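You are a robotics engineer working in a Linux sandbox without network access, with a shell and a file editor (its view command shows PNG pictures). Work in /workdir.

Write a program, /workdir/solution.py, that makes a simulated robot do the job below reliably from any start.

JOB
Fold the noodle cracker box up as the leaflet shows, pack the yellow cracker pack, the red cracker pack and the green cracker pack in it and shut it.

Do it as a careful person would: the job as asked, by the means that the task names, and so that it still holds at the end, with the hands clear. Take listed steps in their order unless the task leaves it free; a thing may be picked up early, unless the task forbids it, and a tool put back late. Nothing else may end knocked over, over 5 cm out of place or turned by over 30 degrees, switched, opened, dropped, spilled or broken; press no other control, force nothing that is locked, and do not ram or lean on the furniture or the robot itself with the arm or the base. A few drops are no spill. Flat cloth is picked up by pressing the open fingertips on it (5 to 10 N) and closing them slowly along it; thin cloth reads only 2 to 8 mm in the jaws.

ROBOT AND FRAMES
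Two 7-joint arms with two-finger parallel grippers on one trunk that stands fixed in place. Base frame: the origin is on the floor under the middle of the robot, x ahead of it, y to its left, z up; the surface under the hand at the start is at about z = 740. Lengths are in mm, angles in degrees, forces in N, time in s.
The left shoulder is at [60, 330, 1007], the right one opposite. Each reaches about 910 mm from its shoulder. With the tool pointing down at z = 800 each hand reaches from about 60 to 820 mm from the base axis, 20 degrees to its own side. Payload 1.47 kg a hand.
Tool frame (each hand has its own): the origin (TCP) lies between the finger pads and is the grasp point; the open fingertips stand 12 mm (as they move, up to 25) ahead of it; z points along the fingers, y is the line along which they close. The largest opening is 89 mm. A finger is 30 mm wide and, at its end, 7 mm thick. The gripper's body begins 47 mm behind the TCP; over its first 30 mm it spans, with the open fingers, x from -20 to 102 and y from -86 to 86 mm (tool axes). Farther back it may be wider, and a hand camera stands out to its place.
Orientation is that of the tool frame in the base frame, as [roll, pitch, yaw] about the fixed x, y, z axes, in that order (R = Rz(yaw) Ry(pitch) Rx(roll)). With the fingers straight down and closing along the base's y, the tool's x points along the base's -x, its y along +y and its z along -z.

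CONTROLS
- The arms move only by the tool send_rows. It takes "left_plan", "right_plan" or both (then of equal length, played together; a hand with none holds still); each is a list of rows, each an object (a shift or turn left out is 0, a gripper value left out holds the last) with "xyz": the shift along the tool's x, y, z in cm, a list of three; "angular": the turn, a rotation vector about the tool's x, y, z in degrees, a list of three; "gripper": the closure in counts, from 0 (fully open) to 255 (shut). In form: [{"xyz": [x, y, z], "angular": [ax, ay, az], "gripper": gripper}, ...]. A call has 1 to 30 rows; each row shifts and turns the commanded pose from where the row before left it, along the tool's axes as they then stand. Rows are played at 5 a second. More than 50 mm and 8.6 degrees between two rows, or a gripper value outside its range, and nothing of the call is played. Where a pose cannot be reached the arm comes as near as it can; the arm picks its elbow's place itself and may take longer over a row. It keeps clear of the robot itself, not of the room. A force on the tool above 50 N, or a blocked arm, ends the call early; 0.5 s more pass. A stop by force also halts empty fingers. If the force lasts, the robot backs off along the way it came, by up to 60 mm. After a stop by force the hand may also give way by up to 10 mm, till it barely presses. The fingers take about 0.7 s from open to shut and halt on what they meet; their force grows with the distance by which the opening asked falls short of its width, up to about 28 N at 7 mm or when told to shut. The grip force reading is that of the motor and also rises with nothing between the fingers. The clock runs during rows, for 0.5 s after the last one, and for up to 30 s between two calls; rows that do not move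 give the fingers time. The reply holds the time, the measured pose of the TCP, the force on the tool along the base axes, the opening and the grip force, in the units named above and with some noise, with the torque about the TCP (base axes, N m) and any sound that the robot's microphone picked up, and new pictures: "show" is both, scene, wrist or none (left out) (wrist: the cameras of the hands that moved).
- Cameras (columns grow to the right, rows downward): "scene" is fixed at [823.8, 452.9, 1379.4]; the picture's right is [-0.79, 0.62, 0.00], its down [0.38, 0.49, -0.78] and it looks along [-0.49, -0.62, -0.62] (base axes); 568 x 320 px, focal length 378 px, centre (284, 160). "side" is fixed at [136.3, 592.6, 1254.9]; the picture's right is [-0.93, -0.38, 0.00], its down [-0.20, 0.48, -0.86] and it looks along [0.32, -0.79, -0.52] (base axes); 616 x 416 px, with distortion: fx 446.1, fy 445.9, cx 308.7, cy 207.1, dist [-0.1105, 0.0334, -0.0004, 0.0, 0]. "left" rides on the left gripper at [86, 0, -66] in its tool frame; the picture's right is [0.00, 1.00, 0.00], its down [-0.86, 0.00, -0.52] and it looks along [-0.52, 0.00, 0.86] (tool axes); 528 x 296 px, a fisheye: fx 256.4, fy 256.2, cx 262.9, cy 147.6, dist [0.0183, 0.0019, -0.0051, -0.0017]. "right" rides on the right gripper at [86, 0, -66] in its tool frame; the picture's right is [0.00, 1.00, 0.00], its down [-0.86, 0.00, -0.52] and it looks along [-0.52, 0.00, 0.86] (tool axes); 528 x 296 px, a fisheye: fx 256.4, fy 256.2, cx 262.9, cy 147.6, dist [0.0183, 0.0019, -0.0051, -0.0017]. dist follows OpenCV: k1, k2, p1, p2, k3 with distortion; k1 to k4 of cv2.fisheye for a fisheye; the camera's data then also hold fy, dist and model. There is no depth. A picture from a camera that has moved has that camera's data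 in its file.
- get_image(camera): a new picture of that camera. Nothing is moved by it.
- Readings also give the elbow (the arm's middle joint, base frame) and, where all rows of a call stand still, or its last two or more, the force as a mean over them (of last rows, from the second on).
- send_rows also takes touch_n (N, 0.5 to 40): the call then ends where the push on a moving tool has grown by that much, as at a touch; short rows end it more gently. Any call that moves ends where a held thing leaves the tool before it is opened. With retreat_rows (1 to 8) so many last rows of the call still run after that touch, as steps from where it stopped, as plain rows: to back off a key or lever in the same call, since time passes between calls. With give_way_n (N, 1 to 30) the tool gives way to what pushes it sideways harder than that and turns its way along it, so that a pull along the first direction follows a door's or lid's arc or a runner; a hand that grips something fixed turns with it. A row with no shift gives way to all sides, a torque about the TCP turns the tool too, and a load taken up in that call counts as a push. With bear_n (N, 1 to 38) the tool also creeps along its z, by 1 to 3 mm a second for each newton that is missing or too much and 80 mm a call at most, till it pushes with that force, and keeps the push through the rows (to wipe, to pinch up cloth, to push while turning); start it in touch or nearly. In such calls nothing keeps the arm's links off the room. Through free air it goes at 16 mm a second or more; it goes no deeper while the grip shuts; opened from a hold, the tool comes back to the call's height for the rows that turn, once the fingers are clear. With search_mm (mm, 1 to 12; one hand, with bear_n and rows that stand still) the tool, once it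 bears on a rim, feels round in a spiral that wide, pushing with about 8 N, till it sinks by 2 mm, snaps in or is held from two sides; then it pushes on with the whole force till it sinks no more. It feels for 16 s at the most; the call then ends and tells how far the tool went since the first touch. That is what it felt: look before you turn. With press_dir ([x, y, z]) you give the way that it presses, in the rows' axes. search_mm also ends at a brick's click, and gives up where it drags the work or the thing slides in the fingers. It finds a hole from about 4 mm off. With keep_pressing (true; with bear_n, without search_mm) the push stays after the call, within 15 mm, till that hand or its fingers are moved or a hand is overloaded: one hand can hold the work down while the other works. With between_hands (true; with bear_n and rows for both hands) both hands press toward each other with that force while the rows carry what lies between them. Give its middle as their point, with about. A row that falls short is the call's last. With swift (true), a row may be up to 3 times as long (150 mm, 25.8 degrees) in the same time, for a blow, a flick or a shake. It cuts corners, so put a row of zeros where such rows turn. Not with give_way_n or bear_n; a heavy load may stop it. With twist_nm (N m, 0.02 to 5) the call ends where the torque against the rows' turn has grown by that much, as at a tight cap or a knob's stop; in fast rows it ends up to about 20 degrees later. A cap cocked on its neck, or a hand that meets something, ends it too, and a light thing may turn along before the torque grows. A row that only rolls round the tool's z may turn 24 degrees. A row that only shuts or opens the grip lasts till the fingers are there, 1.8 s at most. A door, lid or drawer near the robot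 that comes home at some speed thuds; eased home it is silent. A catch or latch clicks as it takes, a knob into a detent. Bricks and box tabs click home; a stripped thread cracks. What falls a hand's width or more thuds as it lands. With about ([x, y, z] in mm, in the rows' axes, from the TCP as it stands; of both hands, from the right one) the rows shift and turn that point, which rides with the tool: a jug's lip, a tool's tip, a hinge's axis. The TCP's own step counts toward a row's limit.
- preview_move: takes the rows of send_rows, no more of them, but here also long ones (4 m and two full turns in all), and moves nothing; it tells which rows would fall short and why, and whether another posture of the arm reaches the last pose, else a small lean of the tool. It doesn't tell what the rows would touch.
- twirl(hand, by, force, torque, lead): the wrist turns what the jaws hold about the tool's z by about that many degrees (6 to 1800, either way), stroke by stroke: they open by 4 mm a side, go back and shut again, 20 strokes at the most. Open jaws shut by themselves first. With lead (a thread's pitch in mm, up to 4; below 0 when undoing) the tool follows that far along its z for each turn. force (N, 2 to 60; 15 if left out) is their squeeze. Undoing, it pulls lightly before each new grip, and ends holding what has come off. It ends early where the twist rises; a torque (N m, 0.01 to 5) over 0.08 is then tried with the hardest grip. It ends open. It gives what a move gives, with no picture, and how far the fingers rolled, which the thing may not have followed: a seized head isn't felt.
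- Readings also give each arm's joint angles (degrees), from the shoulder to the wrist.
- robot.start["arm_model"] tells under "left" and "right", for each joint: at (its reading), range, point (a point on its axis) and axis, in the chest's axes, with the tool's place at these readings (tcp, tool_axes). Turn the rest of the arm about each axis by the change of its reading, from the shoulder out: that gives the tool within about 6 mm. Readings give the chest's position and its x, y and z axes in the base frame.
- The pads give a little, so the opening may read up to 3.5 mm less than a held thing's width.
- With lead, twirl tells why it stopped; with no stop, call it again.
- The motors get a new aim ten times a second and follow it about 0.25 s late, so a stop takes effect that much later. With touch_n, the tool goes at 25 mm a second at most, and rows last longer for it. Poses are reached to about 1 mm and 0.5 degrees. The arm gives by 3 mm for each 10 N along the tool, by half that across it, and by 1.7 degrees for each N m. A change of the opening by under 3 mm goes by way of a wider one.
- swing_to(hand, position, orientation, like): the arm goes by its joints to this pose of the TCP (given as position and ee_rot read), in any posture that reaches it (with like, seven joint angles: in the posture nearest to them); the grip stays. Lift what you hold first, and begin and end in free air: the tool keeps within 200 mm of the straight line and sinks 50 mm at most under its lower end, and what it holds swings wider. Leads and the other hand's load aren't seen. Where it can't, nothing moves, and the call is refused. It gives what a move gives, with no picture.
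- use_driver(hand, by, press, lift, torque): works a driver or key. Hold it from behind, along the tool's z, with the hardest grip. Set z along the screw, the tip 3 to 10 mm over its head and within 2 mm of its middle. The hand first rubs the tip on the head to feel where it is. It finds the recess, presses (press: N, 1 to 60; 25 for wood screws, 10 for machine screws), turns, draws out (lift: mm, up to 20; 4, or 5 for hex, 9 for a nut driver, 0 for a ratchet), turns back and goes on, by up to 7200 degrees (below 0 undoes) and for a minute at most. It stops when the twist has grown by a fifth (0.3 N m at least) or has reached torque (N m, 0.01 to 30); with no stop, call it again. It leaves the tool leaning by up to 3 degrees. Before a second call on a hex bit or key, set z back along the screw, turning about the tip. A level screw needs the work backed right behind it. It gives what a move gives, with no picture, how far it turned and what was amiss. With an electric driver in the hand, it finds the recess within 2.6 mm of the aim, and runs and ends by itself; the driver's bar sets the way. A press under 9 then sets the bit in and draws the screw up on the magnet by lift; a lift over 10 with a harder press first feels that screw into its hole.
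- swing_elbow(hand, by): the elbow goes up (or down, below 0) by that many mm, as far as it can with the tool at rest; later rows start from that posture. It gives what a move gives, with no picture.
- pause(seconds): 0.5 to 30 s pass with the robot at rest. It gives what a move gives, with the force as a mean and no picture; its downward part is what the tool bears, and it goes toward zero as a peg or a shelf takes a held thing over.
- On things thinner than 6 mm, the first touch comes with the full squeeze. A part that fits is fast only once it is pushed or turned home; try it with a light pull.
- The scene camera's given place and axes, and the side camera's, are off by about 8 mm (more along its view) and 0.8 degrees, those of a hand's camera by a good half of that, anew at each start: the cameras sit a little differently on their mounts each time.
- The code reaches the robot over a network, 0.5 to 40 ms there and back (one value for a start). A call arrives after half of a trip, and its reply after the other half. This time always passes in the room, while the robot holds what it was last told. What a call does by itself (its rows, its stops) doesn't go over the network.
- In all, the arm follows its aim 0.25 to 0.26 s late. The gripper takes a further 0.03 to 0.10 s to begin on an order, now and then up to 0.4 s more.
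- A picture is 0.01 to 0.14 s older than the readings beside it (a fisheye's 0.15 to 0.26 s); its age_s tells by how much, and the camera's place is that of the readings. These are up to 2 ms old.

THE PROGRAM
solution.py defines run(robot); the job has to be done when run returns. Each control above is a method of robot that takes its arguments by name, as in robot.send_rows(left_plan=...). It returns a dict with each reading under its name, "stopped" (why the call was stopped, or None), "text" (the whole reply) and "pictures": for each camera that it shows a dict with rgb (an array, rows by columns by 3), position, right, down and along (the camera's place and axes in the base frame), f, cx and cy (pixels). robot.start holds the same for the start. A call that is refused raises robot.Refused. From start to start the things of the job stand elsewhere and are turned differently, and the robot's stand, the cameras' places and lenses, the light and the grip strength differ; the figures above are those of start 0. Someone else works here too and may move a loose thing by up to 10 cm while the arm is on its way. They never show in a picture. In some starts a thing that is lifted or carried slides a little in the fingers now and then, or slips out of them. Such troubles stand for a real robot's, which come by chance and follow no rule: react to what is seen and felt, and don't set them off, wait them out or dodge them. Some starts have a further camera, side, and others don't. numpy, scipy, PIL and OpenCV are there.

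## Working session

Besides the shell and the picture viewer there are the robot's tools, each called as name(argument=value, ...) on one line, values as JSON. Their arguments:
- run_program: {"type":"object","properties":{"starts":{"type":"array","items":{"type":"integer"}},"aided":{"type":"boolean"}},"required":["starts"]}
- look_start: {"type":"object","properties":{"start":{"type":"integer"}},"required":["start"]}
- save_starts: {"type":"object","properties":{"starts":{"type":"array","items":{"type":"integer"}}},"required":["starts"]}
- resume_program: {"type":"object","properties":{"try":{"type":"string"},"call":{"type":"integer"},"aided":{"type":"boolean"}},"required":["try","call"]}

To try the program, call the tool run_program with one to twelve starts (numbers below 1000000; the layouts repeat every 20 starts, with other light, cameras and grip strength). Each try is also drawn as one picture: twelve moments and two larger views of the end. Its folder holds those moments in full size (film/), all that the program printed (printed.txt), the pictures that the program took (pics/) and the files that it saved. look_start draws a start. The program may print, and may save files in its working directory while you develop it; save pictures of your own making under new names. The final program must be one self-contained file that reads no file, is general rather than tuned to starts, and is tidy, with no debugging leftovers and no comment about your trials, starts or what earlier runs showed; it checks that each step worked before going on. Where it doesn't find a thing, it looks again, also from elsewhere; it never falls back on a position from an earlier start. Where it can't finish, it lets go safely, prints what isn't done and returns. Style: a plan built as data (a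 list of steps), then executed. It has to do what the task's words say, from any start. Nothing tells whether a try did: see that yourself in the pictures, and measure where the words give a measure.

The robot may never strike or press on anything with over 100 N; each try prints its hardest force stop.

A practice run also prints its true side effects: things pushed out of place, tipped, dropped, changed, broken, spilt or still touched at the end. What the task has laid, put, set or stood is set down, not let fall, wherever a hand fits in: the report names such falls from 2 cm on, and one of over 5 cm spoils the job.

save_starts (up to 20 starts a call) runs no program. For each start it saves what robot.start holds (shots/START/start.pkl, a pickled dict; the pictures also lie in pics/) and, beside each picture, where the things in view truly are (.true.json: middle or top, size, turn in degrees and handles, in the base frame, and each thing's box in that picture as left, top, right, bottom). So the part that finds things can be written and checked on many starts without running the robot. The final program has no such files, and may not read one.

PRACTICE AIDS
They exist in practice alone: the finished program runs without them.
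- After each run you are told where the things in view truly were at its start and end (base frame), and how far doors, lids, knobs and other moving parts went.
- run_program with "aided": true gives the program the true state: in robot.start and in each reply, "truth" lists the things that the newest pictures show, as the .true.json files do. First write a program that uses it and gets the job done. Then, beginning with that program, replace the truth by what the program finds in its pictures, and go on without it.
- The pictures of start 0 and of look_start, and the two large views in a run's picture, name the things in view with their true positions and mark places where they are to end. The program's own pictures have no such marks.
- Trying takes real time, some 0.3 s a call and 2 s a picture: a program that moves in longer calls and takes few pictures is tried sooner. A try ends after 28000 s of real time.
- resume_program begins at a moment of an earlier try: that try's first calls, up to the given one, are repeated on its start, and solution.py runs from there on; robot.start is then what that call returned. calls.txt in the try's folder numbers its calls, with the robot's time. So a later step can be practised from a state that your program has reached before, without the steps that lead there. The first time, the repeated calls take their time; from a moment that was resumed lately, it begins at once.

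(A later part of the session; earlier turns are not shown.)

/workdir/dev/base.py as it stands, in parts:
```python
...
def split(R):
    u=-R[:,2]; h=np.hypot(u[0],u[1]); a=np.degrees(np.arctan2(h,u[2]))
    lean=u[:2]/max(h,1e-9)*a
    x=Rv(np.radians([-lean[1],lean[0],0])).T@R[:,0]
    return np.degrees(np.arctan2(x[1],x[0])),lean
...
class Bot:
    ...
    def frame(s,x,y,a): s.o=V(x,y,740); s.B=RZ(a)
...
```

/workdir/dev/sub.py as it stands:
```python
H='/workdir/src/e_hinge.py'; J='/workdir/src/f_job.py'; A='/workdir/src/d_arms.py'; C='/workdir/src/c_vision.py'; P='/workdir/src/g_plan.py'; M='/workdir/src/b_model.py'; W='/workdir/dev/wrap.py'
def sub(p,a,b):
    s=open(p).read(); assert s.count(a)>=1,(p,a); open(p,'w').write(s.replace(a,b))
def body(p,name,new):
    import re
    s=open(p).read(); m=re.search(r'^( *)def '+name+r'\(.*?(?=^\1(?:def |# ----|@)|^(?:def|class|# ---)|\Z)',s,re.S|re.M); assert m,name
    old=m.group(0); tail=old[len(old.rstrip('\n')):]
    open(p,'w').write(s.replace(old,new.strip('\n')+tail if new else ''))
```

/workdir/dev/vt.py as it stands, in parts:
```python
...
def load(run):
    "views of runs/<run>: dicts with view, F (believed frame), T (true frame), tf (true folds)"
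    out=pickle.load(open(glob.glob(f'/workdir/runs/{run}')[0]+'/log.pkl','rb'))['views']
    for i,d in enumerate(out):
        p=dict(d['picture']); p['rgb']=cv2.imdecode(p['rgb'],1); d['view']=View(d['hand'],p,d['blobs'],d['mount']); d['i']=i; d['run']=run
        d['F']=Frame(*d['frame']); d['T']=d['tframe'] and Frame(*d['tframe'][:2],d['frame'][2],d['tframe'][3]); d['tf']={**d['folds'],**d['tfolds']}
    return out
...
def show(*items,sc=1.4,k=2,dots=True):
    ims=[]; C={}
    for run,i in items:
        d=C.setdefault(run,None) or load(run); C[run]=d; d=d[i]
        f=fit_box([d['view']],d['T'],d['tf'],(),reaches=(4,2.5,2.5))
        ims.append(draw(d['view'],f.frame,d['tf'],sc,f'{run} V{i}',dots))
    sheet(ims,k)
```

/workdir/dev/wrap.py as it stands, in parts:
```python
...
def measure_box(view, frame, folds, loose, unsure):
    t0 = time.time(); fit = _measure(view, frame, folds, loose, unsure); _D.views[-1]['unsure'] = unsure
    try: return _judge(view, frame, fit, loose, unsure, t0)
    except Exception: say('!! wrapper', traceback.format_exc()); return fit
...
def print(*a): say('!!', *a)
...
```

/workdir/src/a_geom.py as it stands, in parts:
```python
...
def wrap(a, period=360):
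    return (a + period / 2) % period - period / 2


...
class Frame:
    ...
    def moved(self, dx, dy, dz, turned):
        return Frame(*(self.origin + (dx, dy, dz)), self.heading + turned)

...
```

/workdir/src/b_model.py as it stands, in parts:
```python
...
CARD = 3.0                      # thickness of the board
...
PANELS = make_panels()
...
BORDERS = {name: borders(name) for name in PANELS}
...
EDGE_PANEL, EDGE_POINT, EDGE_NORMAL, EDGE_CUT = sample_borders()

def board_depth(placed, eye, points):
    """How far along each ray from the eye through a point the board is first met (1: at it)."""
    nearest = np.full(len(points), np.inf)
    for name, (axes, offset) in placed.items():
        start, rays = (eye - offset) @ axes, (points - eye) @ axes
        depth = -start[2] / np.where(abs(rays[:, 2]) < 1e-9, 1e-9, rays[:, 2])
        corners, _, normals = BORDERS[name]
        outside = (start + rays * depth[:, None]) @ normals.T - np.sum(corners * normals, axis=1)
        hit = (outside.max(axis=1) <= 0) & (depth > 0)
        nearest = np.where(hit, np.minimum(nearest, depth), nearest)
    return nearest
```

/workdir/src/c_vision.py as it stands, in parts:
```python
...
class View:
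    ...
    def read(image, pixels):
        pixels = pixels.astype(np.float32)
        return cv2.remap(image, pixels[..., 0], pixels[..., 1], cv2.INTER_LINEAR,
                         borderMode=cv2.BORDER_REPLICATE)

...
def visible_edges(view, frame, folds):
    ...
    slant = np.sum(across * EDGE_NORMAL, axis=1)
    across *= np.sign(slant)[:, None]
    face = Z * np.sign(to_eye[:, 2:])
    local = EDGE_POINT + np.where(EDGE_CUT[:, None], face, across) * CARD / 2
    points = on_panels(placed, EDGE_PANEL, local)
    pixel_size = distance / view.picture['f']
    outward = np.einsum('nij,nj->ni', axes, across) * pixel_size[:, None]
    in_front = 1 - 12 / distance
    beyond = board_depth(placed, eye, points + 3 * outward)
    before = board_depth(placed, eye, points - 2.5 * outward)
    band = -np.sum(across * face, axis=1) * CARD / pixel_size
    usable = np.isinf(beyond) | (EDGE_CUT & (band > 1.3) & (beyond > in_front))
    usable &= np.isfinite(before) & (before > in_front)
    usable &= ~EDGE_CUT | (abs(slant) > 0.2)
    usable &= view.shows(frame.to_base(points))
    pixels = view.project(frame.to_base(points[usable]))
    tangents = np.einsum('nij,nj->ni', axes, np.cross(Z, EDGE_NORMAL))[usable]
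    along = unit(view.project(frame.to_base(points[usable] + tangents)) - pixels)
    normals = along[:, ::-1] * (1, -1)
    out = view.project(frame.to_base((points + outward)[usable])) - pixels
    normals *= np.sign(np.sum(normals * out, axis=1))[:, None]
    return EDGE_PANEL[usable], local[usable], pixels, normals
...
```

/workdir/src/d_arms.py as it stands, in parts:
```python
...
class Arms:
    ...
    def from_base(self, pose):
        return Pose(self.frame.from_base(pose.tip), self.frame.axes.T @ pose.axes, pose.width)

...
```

```bash
cd /workdir && grep -n "class Kin" -A32 dev/base.py; grep -E 'STOP' runs/052_start13/log.txt | cut -c1-400; grep '^!!' runs/052_start13/log.txt runs/052_start8/log.txt | cut -c1-420
```

```text
32:class Kin:
33-    def __init__(s,m,chest):
34-        s.at=V(*m['at']); s.pt=np.array(m['point'])+chest; s.ax=np.array(m['axis']); s.rng=np.array(m['range'])
35-        s.tcp=V(*m['tcp'])+chest; s.R=np.array(m['tool_axes']).T
36-    def fk(s,q):
37-        R=np.eye(3); t=np.zeros(3); pts=[]; axs=[]
38-        for p,a,d in zip(s.pt,s.ax,q-s.at):
39-            pts.append(R@p+t); axs.append(R@a); Q=rot(a,d); t=t+R@(p-Q@p); R=R@Q
40-        return R@s.tcp+t,R@s.R,np.array(pts),np.array(axs)
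41-    def ik(s,p,R,j3=0,q=None):
42-        if q is None:
43-            q=V(0,10,j3,110,0,70,0); d=(p-R[:,2]*247-s.pt[0]); q[0]=np.degrees(np.arctan2(d[1],d[0]))*np.sign(s.ax[0][2])-j3
44-            R0=s.fk(q)[1]; q[6]=((split(R)[0]-split(R0)[0]+180)%360-180)*np.sign(s.ax[6][2])
45-        q=q.copy()
46-        for i in range(60):
47-            t,Rq,pts,axs=s.fk(q); e=np.r_[p-t,rv(R@Rq.T)*300]
48-            if np.linalg.norm(e)<0.05: break
49-            J=np.hstack([np.cross(axs,t-pts),axs*300]).T; J[:,2]=0
50-            dq=np.degrees(J.T@np.linalg.solve(J@J.T+100*np.eye(6),e)); q+=dq*min(1,15/abs(dq).max())
51-            q[6]=(q[6]+180)%360-180; q[:6]=np.clip(q[:6],s.rng[:6,0],s.rng[:6,1])
52-        return q,float(np.linalg.norm(e))
53-class Bot:
54-    def __init__(s, robot):
55-        s.r=robot; s.n=0; s.both=False; s.truth={}; s.pics=[]; s.hist=[]
56-        s.o=V(0,0,740); s.B=np.eye(3); s.w={}
57-        s.take(robot.start)
58-        st=robot.start if 'arm_model' in robot.start else pickle.load(open('/workdir/shots/2/start.pkl','rb'))
59-        s.kin={h:Kin(st['arm_model'][h],V(*st['chest position'])) for h in HANDS}
60-        s.cp={h:s.p[h].copy() for h in HANDS}; s.cR={h:s.R[h].copy() for h in HANDS}
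61-        s.cw={h:s.w[h] for h in HANDS}
62-    def take(s, rep):
63-        for t in rep.get('truth',[]): s.truth[t['name'].replace('noodle cracker ','').replace('box ','')]=t
64-        s.fresh={t['name'].replace('noodle cracker ','').replace('box ','') for t in rep.get('truth',[])}
runs/052_start13/log.txt:!! Could not fold the inner wall over the ears and lock its tabs: a pose is out of reach.
runs/052_start13/log.txt:!! Could not fold the inner wall over the ears and lock its tabs: a pose is out of reach.
runs/052_start13/log.txt:!! Could not raise the hands: a pose is out of reach.
runs/052_start13/log.txt:!! Not done: fold the inner wall over the ears and lock its tabs; move the box to where both hands reach the lid; turn in the near back ear; turn in the far back ear; crease the far wing; crease the near wing; crease the flap; raise the back wall and the lid; pack the yellow pack; pack the red pack; make room between them; pack the green pack; move the box to where both hands reach the wings;
runs/052_start8/log.txt:!! Could not raise the back wall and the lid: the back wall stands at 16 degrees only.
runs/052_start8/log.txt:!! Could not raise the back wall and the lid: the back wall stands at 16 degrees only.
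runs/052_start8/log.txt:!! Not done: raise the back wall and the lid; pack the yellow pack; pack the red pack; make room between them; pack the green pack; move the box to where both hands reach the wings; shut the lid with its wings and flap inside; press the front wall firm
```

```bash
cd /workdir; grep -hE '^  V|^## ' runs/052_start2/log.txt | grep -vE 'find|fit' | sed -E 's/ call .*//; s/doubt\[[^]]*\]//; s/ [0-9.]+s / /' | cut -c1-130
```

```text
  V2 r share 0.97 n221  err[-4.6  2. ]-0.0
## 1 slide the blank to where both hands reach it
  V3 r share 0.98 n148  err[3.7 5. ]-0.5
## 2 calibrate the hand cameras
## 3 fold up the near side
  V12 r share 0.97 n94  err[0.9 0.5]-0.1
  V13 r share 0.96 n84  err[1.3 0.8]-0.3
  V14 r share 0.64 n128  err[ 0.6 -1.7]0.0 NFE-36(-34) NS*97(91)
## 4 fold up the far side
  V15 l share 0.90 n128  err[-0.3  1.4]0.1 NFE-35(-34) NS90(91)
  V16 l share 0.87 n127  err[-0.  -2.9]0.0 NFE-37(-34) NS87(91)
  V17 l share 0.94 n165  err[ 0.6 -0.1]0.2 FBE-36(-36) FS*92(92) NFE-35(-34) NS90(91)
## 5 turn in the far front ear
  V18 l share 0.88 n220  err[ 0.5 -0.2]0.1 FBE-37(-36) FS92(92) NBE-33(-34) NFE-34 NS89(91)
  V19 l share 0.87 n234  err[0.7 0.5]0.3 FBE-36(-36) FFE*89(89) FS87(88) NBE-34(-34) NFE-34 NS90(91)
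## 6 turn in the near front ear
  V20 l share 0.88 n120  err[0.9 0.8]0.3 NFE-33(-34) NS91(91)
  V21 l share 0.91 n127  err[0.4 0.5]0.1 NFE*87(87) NS90(90)
## 7 crease the inner wall
  V22 l share 0.82 n116  err[ 0.9 -0.2]0.2 FFE89(89) NFE87(87) NS89(90)
  V23 l share 0.73 n132  err[0.9 0.7]-0.3 FFE90(89) FS84(88) NFE88(87) NS88(90)
  V24 l share 0.83 n145  err[1.2 3.8]0.2 FFE89(89) IW*92(76)! NFE90(87) NS89(90) BAD
## 8 raise the front wall
  V25 l share 0.84 n165  err[ 0.4 -0. ]-0.2 FBE-35(-36) FFE89(89) FS87(88) IW77(76) NFE87(87) NS89(90)
  V26 l share 0.87 n130  err[2.2 0.5]-0.2 FBE-35(-36) FFE90(89) FS90(88) FW*26(24) IW66(69) NFE90(87) NS87(90)
## 9 fold the inner wall over the ears and lock its tabs
  V27 l share 0.90 n135  err[2.3 0.2]-0.3 FBE-35(-36) FFE90(89) FS90(88) FW*26(24) IW65(69) NFE87(87) NS87(90)
  V28 l share 0.72 n170  err[ 1.7 -0. ]0.4 FBE-35 FW*106(90)! BAD
## 10 move the box to where both hands reach the lid
  V29 l share 0.86 n187  err[-0.1  0.6]0.7 FBE-36 NBE-35(-34)
  V30 l share 0.87 n175  err[0.9 0.1]0.2 FBE-36
## 11 turn in the near back ear
  V31 l share 0.91 n179  err[0.4 0.2]0.1 FBE-36
  V32 r share 0.73 n157  err[-0.1  0.4]0.2 NBE-33(-34)
  V33 r share 0.73 n139  err[-0.8  1.5]0.2 NBE*56(89)! BAD
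## 12 turn in the far back ear
  V34 r share 0.76 n271  err[ 0.  -0.3]-0.1
  V35 r share 0.76 n293  err[ 0.3 -0.6]0.1 FBE*1(88)! BAD
## 13 crease the far wing
  V36 r share 0.89 n85  err[0.6 0. ]-0.0
  V37 r share 0.77 n100  err[0.8 0.7]0.3
  V38 r share 0.89 n84  err[0.8 0.5]0.3 FWG*52(51)
## 14 crease the near wing
  V39 r share 0.91 n58  err[-0.3  1.5]0.5
  V40 r share 0.88 n56  err[ 0.4 -0.3]-0.1
  V41 r share 0.86 n69  err[-0.   0.9]0.3 NW*50(50)
## 15 crease the flap
  V42 r share 0.92 n72  err[ 0.8 -0.1]-0.3
  V43 r share 0.93 n68  err[-0. -0.]-0.2
  V44 r share 0.69 n121  err[1.  0.1]-0.4 FL*100(101)
## 16 raise the back wall and the lid
  V45 l share 0.91 n213  err[0.4 3.1]-0.1 FBE80 FWG51(51) FL97(101) NBE86
  V46 r share 0.97 n105  err[1.4 0.4]0.1 FL99 NW48(50)
  V47 l share 0.86 n247  err[0.5 0.5]0.5 FBE86 FWG50(51) FL98(101) NBE89(89) NW49(50)
  V48 l share 0.92 n213  err[0.5 4.1]0.6 FBE79 FWG51(51) FL97(101) NBE86 BAD
  V49 r share 0.95 n105  err[ 2.3 -0.1]-0.2 FL99 NW48(50)
  V50 r share 0.64 n277  err[2.4 0.7]0.4 BW*28 LID*24(20) NW49(50)
## 17 pack the yellow pack
  V51 l share 0.88 n162  err[0.7 0.7]0.1 BW30 FBE89 FWG50(51) LID22(20) NBE90
## 18 pack the red pack
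  V56 l share 0.87 n172  err[0.9 0.6]0.2 BW31 FBE89 LID22(20) NBE90
## 19 make room between them
  V62 l share 0.87 n169  err[0.9 0.5]0.2 BW31 FBE88 LID21(20) NBE90
## 20 pack the green pack
  V65 l share 0.86 n169  err[1.  0.8]0.2 BW31 FBE88 FWG50(51) LID22(20) NBE90
## 21 move the box to where both hands reach the wings
  V70 l share 0.84 n151  err[1.4 0.1]0.3 BW33 FBE87 FWG51(51) LID20(20) NBE90
  V71 l share 0.88 n154  err[0.9 0. ]0.6 BW31 FBE88 LID22(20) NBE90
## 22 shut the lid with its wings and flap inside
  V72 r share 0.70 n282  err[1.9 0.6]0.7 BW*30 LID*22(20) NW48(50)
## end 832  box[-1.9 -0.6]-1 WT?72 NBE=89 FBE=88 BW=32 LID=20 NW=50 FWG=51 FL=101 {'yellow': (array([-64.8,  -6.3,   3. ]), 0), 'r
```

```bash
cd /workdir && python3 - <<'E'
exec(open('dev/vt.py').read())
show(('052_start2',45),('052_start2',50),('052_start2',51),('052_start2',30),sc=1.6)
E
```

```text
(no output)
```

View /workdir/pics/v.png

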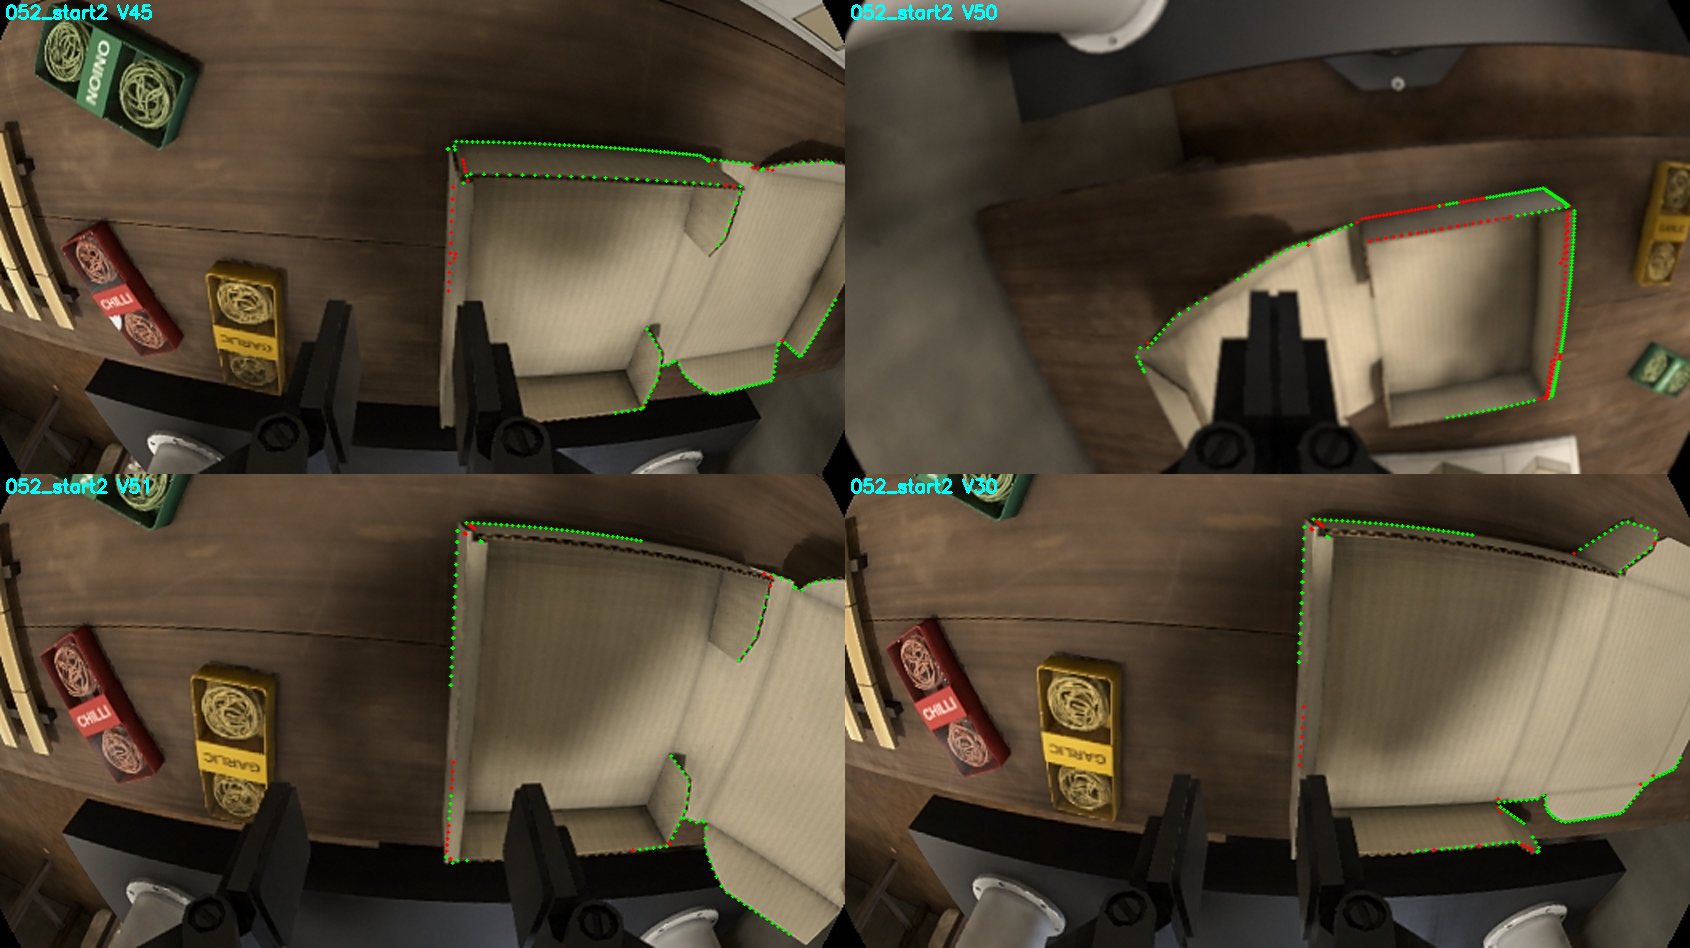

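```bash
cd /workdir && cp -r src src_052 && cat > dev/ev.py <<'E'
# offline evaluation of measure_box on logged views: python3 dev/ev.py RUNGLOB [where-regex] [-v]
import sys,re,collections,os
from multiprocessing import Pool
exec(open('/workdir/dev/vt.py').read())
SH=dict(zip(['near side','far side','near front ear','far front ear','front wall','wall top','inner wall','near back ear','far back ear','back wall','lid','near wing','far wing','flap'],'NS FS NFE FFE FW WT IW NBE FBE BW LID NW FWG FL'.split()))
def nominal(d):
    "what the reworked program would believe before this view"
    t=d['tf']; f=dict.fromkeys(PANELS,0.); un=d.get('unsure',())
    for n in SH:
        v=t[n] if n not in un else d['folds'][n]
        if 'side' in n: f[n]=90 if v>50 else 0
        elif 'ear' in n: f[n]=88 if v>40 else -35 if t[PANELS[n].parent]>50 else 0
        elif 'wing' in n: f[n]=v if v>80 else 52 if v>35 else 0
        elif n=='flap': f[n]=100 if v>50 else 0
        elif n in('back wall','lid'): f[n]=(v if t['back wall']>70 else {'back wall':33,'lid':20}[n]) if max(t['back wall'],t['lid'],d['folds']['back wall'])>15 else 0
    locked=t['front wall']>80 and t['wall top']>65
    if locked: f.update({'front wall':90,'wall top':78,'inner wall':102,'near front ear':90,'far front ear':90})
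    elif t['front wall']>35: f.update({'front wall':52,'wall top':25,'inner wall':80})
    elif t['front wall']>12: f.update({'front wall':24,'wall top':3,'inner wall':68})
    elif t['inner wall']>45: f.update({'inner wall':77,'wall top':3})
    for n in SH:
        if f[n]==0 and 5<t[n]<35 and n in d['fresh'] and n not in ('wall top','back wall','lid') and not locked: f[n]=15
    loose=sorted(n for n in SH if f[n] and (n in d['loose'] or n in un) and not(locked and n in('near side','far side','near front ear','far front ear','wall top','inner wall')))
    return f,loose
def tag(run):
    out={}; k=None
    for l in open(f'/workdir/runs/{run}/log.txt'):
        if l.startswith('## '): k=l.split()[1]; c=0
        m=re.match(r'  V(\d+) [lr] share',l)
        if m: out[int(m.group(1))]=int(k)
    return out
def one(run):
    try: D=load(run)
    except Exception: return []
    tg=tag(run); res=[]
    for d in D:
        if 'unsure' not in d or d['mount'] is None or d['T'] is None: continue
        k=tg.get(d['i'],-1); key=f"{k:02d}{d['hand'][0]}{'*' if d['unsure'] else ' '}"
        if not re.search(PAT,key): continue
        f,loose=nominal(d); un=[n for n in d['unsure'] if n in loose]; t0=time.time()
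        fit=measure_box(d['view'],d['F'].moved(*JIT*np.random.RandomState(d['i']).randn(2),0,0),f,loose,un)
        e=np.r_[d['T'].from_base(fit.frame.origin)[:2],wrap(fit.frame.heading-d['T'].heading)]
        res.append((key,run,d['i'],e,fit.share,fit.count,{n:(fit.folds[n],d['tf'][n],n in d['fresh']) for n in un},time.time()-t0))
    return res
if __name__=='__main__':
    runs=[os.path.basename(r) for g in sys.argv[1].split(',') for r in sorted(glob.glob(f'/workdir/runs/{g}_start*'))]
    PAT=sys.argv[2] if len(sys.argv)>2 else ''; JIT=float(os.environ.get('JIT',0)); cv2.setNumThreads(1)
    R=sum(Pool(2).map(one,runs),[]); G=collections.defaultdict(list)
    for r in R: G[r[0]].append(r)
    for k in sorted(G) if '-q' not in sys.argv else ():
        g=G[k]; e=np.array([r[3] for r in g]); s=np.array([r[4] for r in g]); fe=[v[0]-v[1] for r in g for v in r[6].values()]
        print(k,f'n{len(g):3d} mean',e.mean(0).round(1),'max',abs(e).max(0).round(1),f'share {s.min():.2f}/{np.median(s):.2f} cnt{min(r[5] for r in g)} {max(r[7] for r in g):.1f}s',f'fold {min(fe):.0f}..{max(fe):.0f}' if fe else '')
    e=np.array([r[3] for r in R]); print('ALL',len(R),'rms',np.sqrt((e**2).mean(0)),'>2.5:',(abs(e[:,:2]).max(1)>2.5).sum(),'>4:',(abs(e[:,:2]).max(1)>4).sum(),'share<.6:',sum(r[4]<.6 for r in R),'mean share',np.mean([r[4] for r in R]).round(3),'fold>7:',sum(abs(v[0]-v[1])>7 for r in R for v in r[6].values()))
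    if '-v' in sys.argv:
        for r in R:
            if abs(r[3][:2]).max()>3 or abs(r[3][2])>1.5 or r[4]<0.6 or any(abs(v[0]-v[1])>7 for v in r[6].values()): print(r[0],r[1],r[2],r[3].round(1),f'{r[4]:.2f} n{r[5]}',' '.join(f"{SH[n]}{v[0]:.0f}({v[1]:.0f}{'' if v[2] else '?'})" for n,v in r[6].items()))
E
export OMP_NUM_THREADS=1 OPENBLAS_NUM_THREADS=1; time python3 dev/ev.py 050,051,052
```

```text
03r  n 32 mean [ 0.  -0.3 -0.1] max [1.9 2.2 0.7] share 0.90/0.94 cnt71 0.1s 
03r* n 16 mean [ 0.3 -0.5 -0. ] max [1.8 2.7 0.6] share 0.50/0.65 cnt98 0.8s fold -1..8
04l  n 38 mean [ 0.1  0.5 -0.1] max [1.9 8.3 0.7] share 0.76/0.88 cnt109 0.1s 
04l* n 11 mean [-0.1  0.5  0.1] max [1.3 3.4 0.6] share 0.82/0.91 cnt116 0.4s fold -3..-0
05l  n 11 mean [-0.2  0.1 -0. ] max [1.2 1.2 0.5] share 0.81/0.84 cnt194 0.1s 
05l* n 11 mean [-0.3 -0.  -0.1] max [1.9 1.  0.9] share 0.79/0.83 cnt203 0.4s fold -0..1
06l  n 11 mean [-0.3 -0.1 -0. ] max [1.1 1.2 0.7] share 0.84/0.88 cnt112 0.1s 
06l* n 11 mean [-0.2 -0.5  0. ] max [0.9 2.  0.7] share 0.85/0.89 cnt117 0.4s fold -0..0
07l  n 22 mean [ 0.2 -0.   0.1] max [4.8 1.7 0.7] share 0.67/0.81 cnt104 0.1s 
07l* n 11 mean [-0.5  1.2  0.3] max [2.7 3.9 1.1] share 0.78/0.89 cnt92 0.4s fold -2..17
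08l  n 11 mean [-0.4 -0.4  0. ] max [2.8 1.7 0.7] share 0.67/0.77 cnt86 0.1s 
08l* n 11 mean [ 0.7 -0.4  0.1] max [2.2 2.1 0.4] share 0.64/0.80 cnt103 0.3s fold -1..15
09l  n  3 mean [ 1.1 -0.1 -0.1] max [1.9 1.2 0.7] share 0.79/0.84 cnt303 0.1s 
09l* n 23 mean [-0. -1. -0.] max [4.6 6.6 0.7] share 0.67/0.80 cnt125 0.3s fold -24..20
10l  n 18 mean [ 0.4 -0.1  0. ] max [1.4 0.9 0.7] share 0.80/0.88 cnt147 0.1s 
11l  n  9 mean [ 0.4  0.1 -0. ] max [2.8 0.8 0.3] share 0.79/0.84 cnt142 0.1s 
11r  n  9 mean [0.2 0.5 0.1] max [0.9 2.4 0.8] share 0.74/0.77 cnt141 0.1s 
11r* n  9 mean [-0.4  0.2  0.2] max [1.2 2.6 0.8] share 0.69/0.73 cnt126 0.4s fold -53..-0
12r  n  9 mean [-0.4  0.3  0.1] max [1.7 1.4 0.7] share 0.72/0.78 cnt265 0.1s 
12r* n  9 mean [-0.4  0.1 -0. ] max [2.6 1.3 0.9] share 0.68/0.74 cnt279 0.4s fold -86..-1
13r  n 18 mean [ 0.6  1.1 -0.2] max [1.9 2.2 0.8] share 0.71/0.85 cnt83 0.1s 
13r* n  9 mean [ 0.9  0.6 -0.2] max [1.4 1.1 0.8] share 0.84/0.88 cnt82 0.3s fold -1..1
14r  n 19 mean [0.5 0.8 0. ] max [5.6 3.8 1. ] share 0.67/0.89 cnt53 0.1s 
14r* n  9 mean [0.5 0.7 0. ] max [2.5 2.9 0.8] share 0.65/0.89 cnt57 0.4s fold -1..39
15r  n 18 mean [ 0.9  0.9 -0.3] max [2.2 2.2 0.8] share 0.86/0.92 cnt65 0.1s 
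15r* n  9 mean [ 0.9  0.3 -0.4] max [1.6 1.2 0.9] share 0.70/0.73 cnt56 0.3s fold -16..4
16l  n 35 mean [-7.5 -2.7  2.3] max [123.9  35.9  28.8] share 0.09/0.79 cnt123 0.3s 
16r  n 15 mean [-0.4 -8.2 -0.2] max [ 38.9 110.    3.5] share 0.00/0.69 cnt15 0.3s 
16r* n  5 mean [ 4.   0.6 -0. ] max [5.2 2.9 0.8] share 0.54/0.57 cnt249 1.2s fold -26..66
17l  n  2 mean [ 0.4  0.3 -0.3] max [0.8 0.6 0.7] share 0.84/0.85 cnt140 0.1s 
18l  n  2 mean [ 0.5  0.3 -0.3] max [0.9 0.7 0.8] share 0.86/0.87 cnt135 0.1s 
19l  n  4 mean [ 0.7  0.5 -0.4] max [0.9 0.6 0.8] share 0.82/0.85 cnt131 0.1s 
20l  n  2 mean [ 0.8 -0.1 -0.3] max [1.  0.9 0.7] share 0.83/0.84 cnt143 0.1s 
21l  n  4 mean [ 1. -0.  0.] max [1.4 0.4 0.8] share 0.78/0.86 cnt131 0.1s 
22r* n  2 mean [3.  0.5 0.5] max [4.  0.5 0.7] share 0.61/0.65 cnt332 0.5s fold -8..7
ALL 438 rms [7.66 6.04 2.04] >2.5: 55 >4: 22 share<.6: 18 mean share 0.814 fold>7: 47
real	0m51.370s
user	1m23.861s
sys	0m0.862s
```

```bash
cd /workdir && python3 - <<'E'
exec(open('/workdir/dev/sub.py').read())
body(M,'board_depth','''
def board_depth(placed, eye, points):
    """How far along each ray from the eye through a point the board is first met (1: at it)."""
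    nearest = np.full(len(points), np.inf)
    for name, (axes, offset) in placed.items():
        start, rays = (eye - offset) @ axes, (points - eye) @ axes
        corners, _, normals = BORDERS[name]
        normals = np.vstack([normals, Z, -Z])
        limits = np.r_[np.sum(corners * normals[:-2], axis=1), CARD / 2, CARD / 2] - normals @ start
        rates = rays @ normals.T + 1e-9
        enters = np.where(rates < 0, limits / rates, 0).max(axis=1)
        leaves = np.where(rates > 0, limits / rates, np.inf).min(axis=1)
        nearest = np.where(enters < leaves, np.minimum(nearest, enters), nearest)
    return nearest
''')
sub(C,'''    beyond = board_depth(placed, eye, points + 3 * outward)
    before = board_depth(placed, eye, points - 2.5 * outward)
    band = -np.sum(across * face, axis=1) * CARD / pixel_size
    usable = np.isinf(beyond) | (EDGE_CUT & (band > 1.3) & (beyond > in_front))
    usable &= np.isfinite(before) & (before > in_front)
''','''    before, at, beyond = (board_depth(placed, eye, points + pixels * outward) for pixels in (-2.5, 0.5, 2.5))
    band = -np.sum(across * face, axis=1) * CARD / pixel_size
    usable = np.where(EDGE_CUT & (band > 1.3), np.minimum(at, beyond) > in_front, np.isinf(at) & np.isinf(beyond))
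    usable &= np.isfinite(before) & (~EDGE_CUT | (before > in_front))
''')
E
export OMP_NUM_THREADS=1 OPENBLAS_NUM_THREADS=1; sed -i "s/        if not re.search(PAT,key): continue/        if not re.search(PAT,key) or (k==16 and run[:3]=='051'): continue/" dev/ev.py; time python3 dev/ev.py 050,051,052
```

```text
03r  n 32 mean [ 0.1 -0.2 -0.1] max [2.  3.6 1.1] share 0.89/0.94 cnt56 0.1s 
03r* n 16 mean [ 0.3 -0.4 -0. ] max [1.8 3.  0.6] share 0.50/0.64 cnt98 1.4s fold -2..8
04l  n 38 mean [ 0.1  0.5 -0.1] max [1.7 8.8 0.7] share 0.79/0.91 cnt73 0.1s 
04l* n 11 mean [-0.1  0.5  0.2] max [1.3 3.1 0.6] share 0.87/0.91 cnt127 0.5s fold -2..-0
05l  n 11 mean [-0.2  0.1  0. ] max [1.3 1.2 0.5] share 0.84/0.87 cnt168 0.1s 
05l* n 11 mean [-0.3 -0.1 -0. ] max [1.9 1.1 0.9] share 0.83/0.86 cnt177 0.7s fold -0..1
06l  n 11 mean [-0.3 -0.1 -0.1] max [1.1 1.3 0.7] share 0.84/0.88 cnt106 0.1s 
06l* n 11 mean [-0.2 -0.5  0. ] max [0.8 2.  0.8] share 0.87/0.89 cnt115 0.7s fold -0..0
07l  n 22 mean [-0.2 -0.2  0.1] max [3.5 1.7 0.7] share 0.79/0.85 cnt66 0.1s 
07l* n 11 mean [-0.6  0.3  0.2] max [2.6 1.4 0.9] share 0.83/0.91 cnt65 0.5s fold -2..8
08l  n 11 mean [-0.  -0.4  0.1] max [2.1 1.4 0.7] share 0.67/0.85 cnt79 0.1s 
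08l* n 11 mean [ 0.6 -0.2  0.1] max [1.6 1.6 0.5] share 0.69/0.83 cnt107 0.5s fold 0..12
09l  n  3 mean [ 0.4 -0.2  0.1] max [1.3 1.3 0.7] share 0.88/0.92 cnt310 0.2s 
09l* n 23 mean [ 0.1 -0.9  0. ] max [4.7 8.6 0.8] share 0.64/0.87 cnt109 0.5s fold -17..13
10l  n 18 mean [ 0.2 -0.1  0. ] max [1.3 0.9 0.7] share 0.91/0.95 cnt184 0.1s 
11l  n  9 mean [0.  0.  0.1] max [1.6 1.  0.5] share 0.90/0.94 cnt184 0.1s 
11r  n  9 mean [0.2 0.4 0.1] max [0.8 2.3 0.8] share 0.79/0.84 cnt131 0.1s 
11r* n  9 mean [-0.4  0.2  0.2] max [1.2 2.6 0.8] share 0.74/0.84 cnt109 0.7s fold -37..-0
12r  n  9 mean [-0.5  0.3  0.1] max [1.7 1.3 0.7] share 0.78/0.82 cnt233 0.1s 
12r* n  9 mean [-0.5  0.  -0. ] max [2.6 1.2 0.9] share 0.72/0.80 cnt238 0.6s fold -120..-1
13r  n 18 mean [ 0.2  1.  -0.1] max [1.4 2.2 0.8] share 0.83/0.91 cnt132 0.1s 
13r* n  9 mean [ 0.3  0.6 -0. ] max [1.2 1.1 0.6] share 0.89/0.93 cnt132 0.5s fold -1..1
14r  n 19 mean [ 1.4  0.4 -0.2] max [7.9 3.4 2.4] share 0.53/0.89 cnt100 0.3s 
14r* n  9 mean [ 2.   0.7 -0.3] max [6.1 2.9 3.1] share 0.56/0.80 cnt112 1.4s fold -105..38
15r  n 18 mean [ 0.9  0.9 -0.3] max [2.2 2.2 0.8] share 0.86/0.91 cnt59 0.1s 
15r* n  9 mean [ 0.9  0.3 -0.3] max [1.6 1.2 0.9] share 0.90/0.92 cnt85 0.5s fold -16..-9
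16l  n  7 mean [0.2 0.4 0. ] max [0.7 1.2 0.4] share 0.89/0.94 cnt165 0.1s 
16r  n  5 mean [1.6 0.3 0.1] max [2.3 1.6 0.9] share 0.58/0.93 cnt71 0.3s 
16r* n  4 mean [ 4.7 -0.2 -0.3] max [5.7 0.9 0.8] share 0.62/0.65 cnt185 0.9s fold -26..65
17l  n  2 mean [ 0.1  0.3 -0.2] max [0.7 0.6 0.5] share 0.88/0.91 cnt184 0.1s 
18l  n  2 mean [ 0.2  0.1 -0.1] max [0.9 0.6 0.4] share 0.91/0.93 cnt181 0.1s 
19l  n  4 mean [ 0.2  0.4 -0.3] max [0.9 0.6 0.4] share 0.90/0.92 cnt180 0.1s 
20l  n  2 mean [ 0.4 -0.2 -0.1] max [1.  1.1 0.4] share 0.88/0.91 cnt182 0.1s 
21l  n  4 mean [ 0.6 -0.1  0.1] max [1.4 0.6 0.7] share 0.82/0.90 cnt178 0.1s 
22r* n  2 mean [3.4 0.3 0.6] max [4.7 0.5 0.8] share 0.65/0.69 cnt250 0.8s fold -10..8
ALL 399 rms [1.27 1.32 0.44] >2.5: 35 >4: 12 share<.6: 6 mean share 0.871 fold>7: 49
real	1m8.920s
user	1m54.764s
sys	0m0.565s
```

```bash
cd /workdir && export OMP_NUM_THREADS=1 OPENBLAS_NUM_THREADS=1; python3 dev/ev.py 050,051,052 '^(04l |09|14|15r\*|03r\*|16r|22)' -v -q
```

```text
ALL 128 rms [1.84 1.9  0.58] >2.5: 26 >4: 12 share<.6: 6 mean share 0.833 fold>7: 36
03r* 050_start1 12 [1.2 0.6 0.5] 0.59 n128 NS101(92)
03r* 050_start13 13 [-0.7 -1.9 -0.6] 0.50 n117 NS98(93)
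09l* 050_start2 27 [2.3 0.1 0.8] 0.87 n177 FW34(23)
04l  050_start8 14 [0.9 3.  0.3] 0.89 n143 
04l  051_start1 14 [-1.6  3.7  0.5] 0.98 n98 
09l* 051_start1 26 [ 0.4 -0.9 -0.1] 0.85 n199 FW72(89)
14r* 051_start1 39 [-0.3  2.9  0.8] 0.80 n135 NW88(50)
15r* 051_start1 42 [-0.6  1.2 -0.4] 0.93 n94 FL84(99)
09l* 051_start13 29 [-4.7 -8.6  0.2] 0.72 n210 FW41(52)
14r  051_start13 41 [ 7.1 -2.8 -1.3] 0.61 n102 
14r  051_start13 42 [ 7.9 -3.4 -2.4] 0.53 n100 
14r* 051_start13 43 [ 5.   0.4 -3.1] 0.64 n113 NW-55(50)
15r* 051_start13 46 [ 1.6  0.  -0.9] 0.92 n85 FL92(101)
04l  051_start16 18 [ 0.4  3.2 -0. ] 0.96 n75 
09l* 051_start16 30 [-1.8 -1.2  0.3] 0.90 n109 FW80(90)
14r* 051_start16 43 [ 2.9 -2.2  0.7] 0.85 n132 NW84(51)
15r* 051_start16 46 [ 1.1  0.4 -0.7] 0.95 n85 FL84(99)
04l  051_start18 16 [ 0.8  8.8 -0.5] 0.89 n76 
09l* 051_start18 27 [-0.9 -0.8 -0.5] 0.64 n168 FW36(23)
09l* 051_start18 30 [ 0.1 -1.4 -0.1] 0.90 n150 FW72(90)
14r* 051_start18 43 [0.5 0.5 0.1] 0.84 n133 NW88(50)
15r* 051_start18 46 [1.5 0.8 0. ] 0.90 n96 FL84(100)
14r* 051_start2 42 [ 6.1  2.4 -2. ] 0.56 n117 NW-51(52)
15r* 051_start2 45 [0.  0.5 0. ] 0.94 n89 FL88(99)
04l  051_start8 16 [ 0.1 -6.1  0.3] 0.82 n95 
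14r* 051_start8 41 [1.8 0.6 0.4] 0.69 n149 NW88(51)
15r* 051_start8 44 [1.1 0.4 0.4] 0.92 n101 FL84(100)
03r* 052_start13 15 [-0.8 -0.3 -0.6] 0.50 n123 NS97(92)
04l  052_start18 15 [-0.6  3.8 -0.3] 0.92 n76 
09l* 052_start18 27 [ 1.  -0.8 -0.3] 0.84 n165 FW72(90)
14r* 052_start18 40 [ 0.8  0.6 -0.1] 0.84 n140 NW88(50)
15r* 052_start18 43 [ 1.3  0.4 -0.8] 0.91 n103 FL88(100)
16r* 052_start18 46 [ 4.9  0.3 -0.8] 0.69 n185 BW95(33?) LID85(20)
22r* 052_start18 72 [4.7 0.1 0.5] 0.65 n261 BW23(32?) LID27(20)
15r* 052_start2 44 [ 1.   0.1 -0.4] 0.92 n87 FL88(101)
16r  052_start2 49 [ 0.9 -1.6  0.9] 0.58 n113 
16r* 052_start2 50 [3.  0.5 0.4] 0.62 n236 BW7(32?) LID45(20)
22r* 052_start2 72 [2.1 0.5 0.8] 0.74 n250 BW24(32?) LID26(20)
04l  052_start8 15 [ 0.2 -6.7 -0.3] 0.82 n73 
14r* 052_start8 40 [ 0.6 -0.1 -0. ] 0.72 n147 NW84(52)
15r* 052_start8 43 [ 1.1 -1.1 -0.2] 0.93 n102 FL84(98)
16r* 052_start8 46 [ 5.1 -0.9 -0.3] 0.62 n204 BW9(33?) LID48(22)
16r* 052_start8 50 [ 5.7 -0.6 -0.4] 0.69 n193 BW16(34?) LID42(24)
```

```bash
cd /workdir && python3 - <<'E'
exec(open('dev/vt.py').read())
show(('052_start13',15),('051_start18',16),('051_start13',42),('052_start18',40),('052_start18',43),('051_start18',30),sc=1.5)
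E
```

```text
(no output)
```

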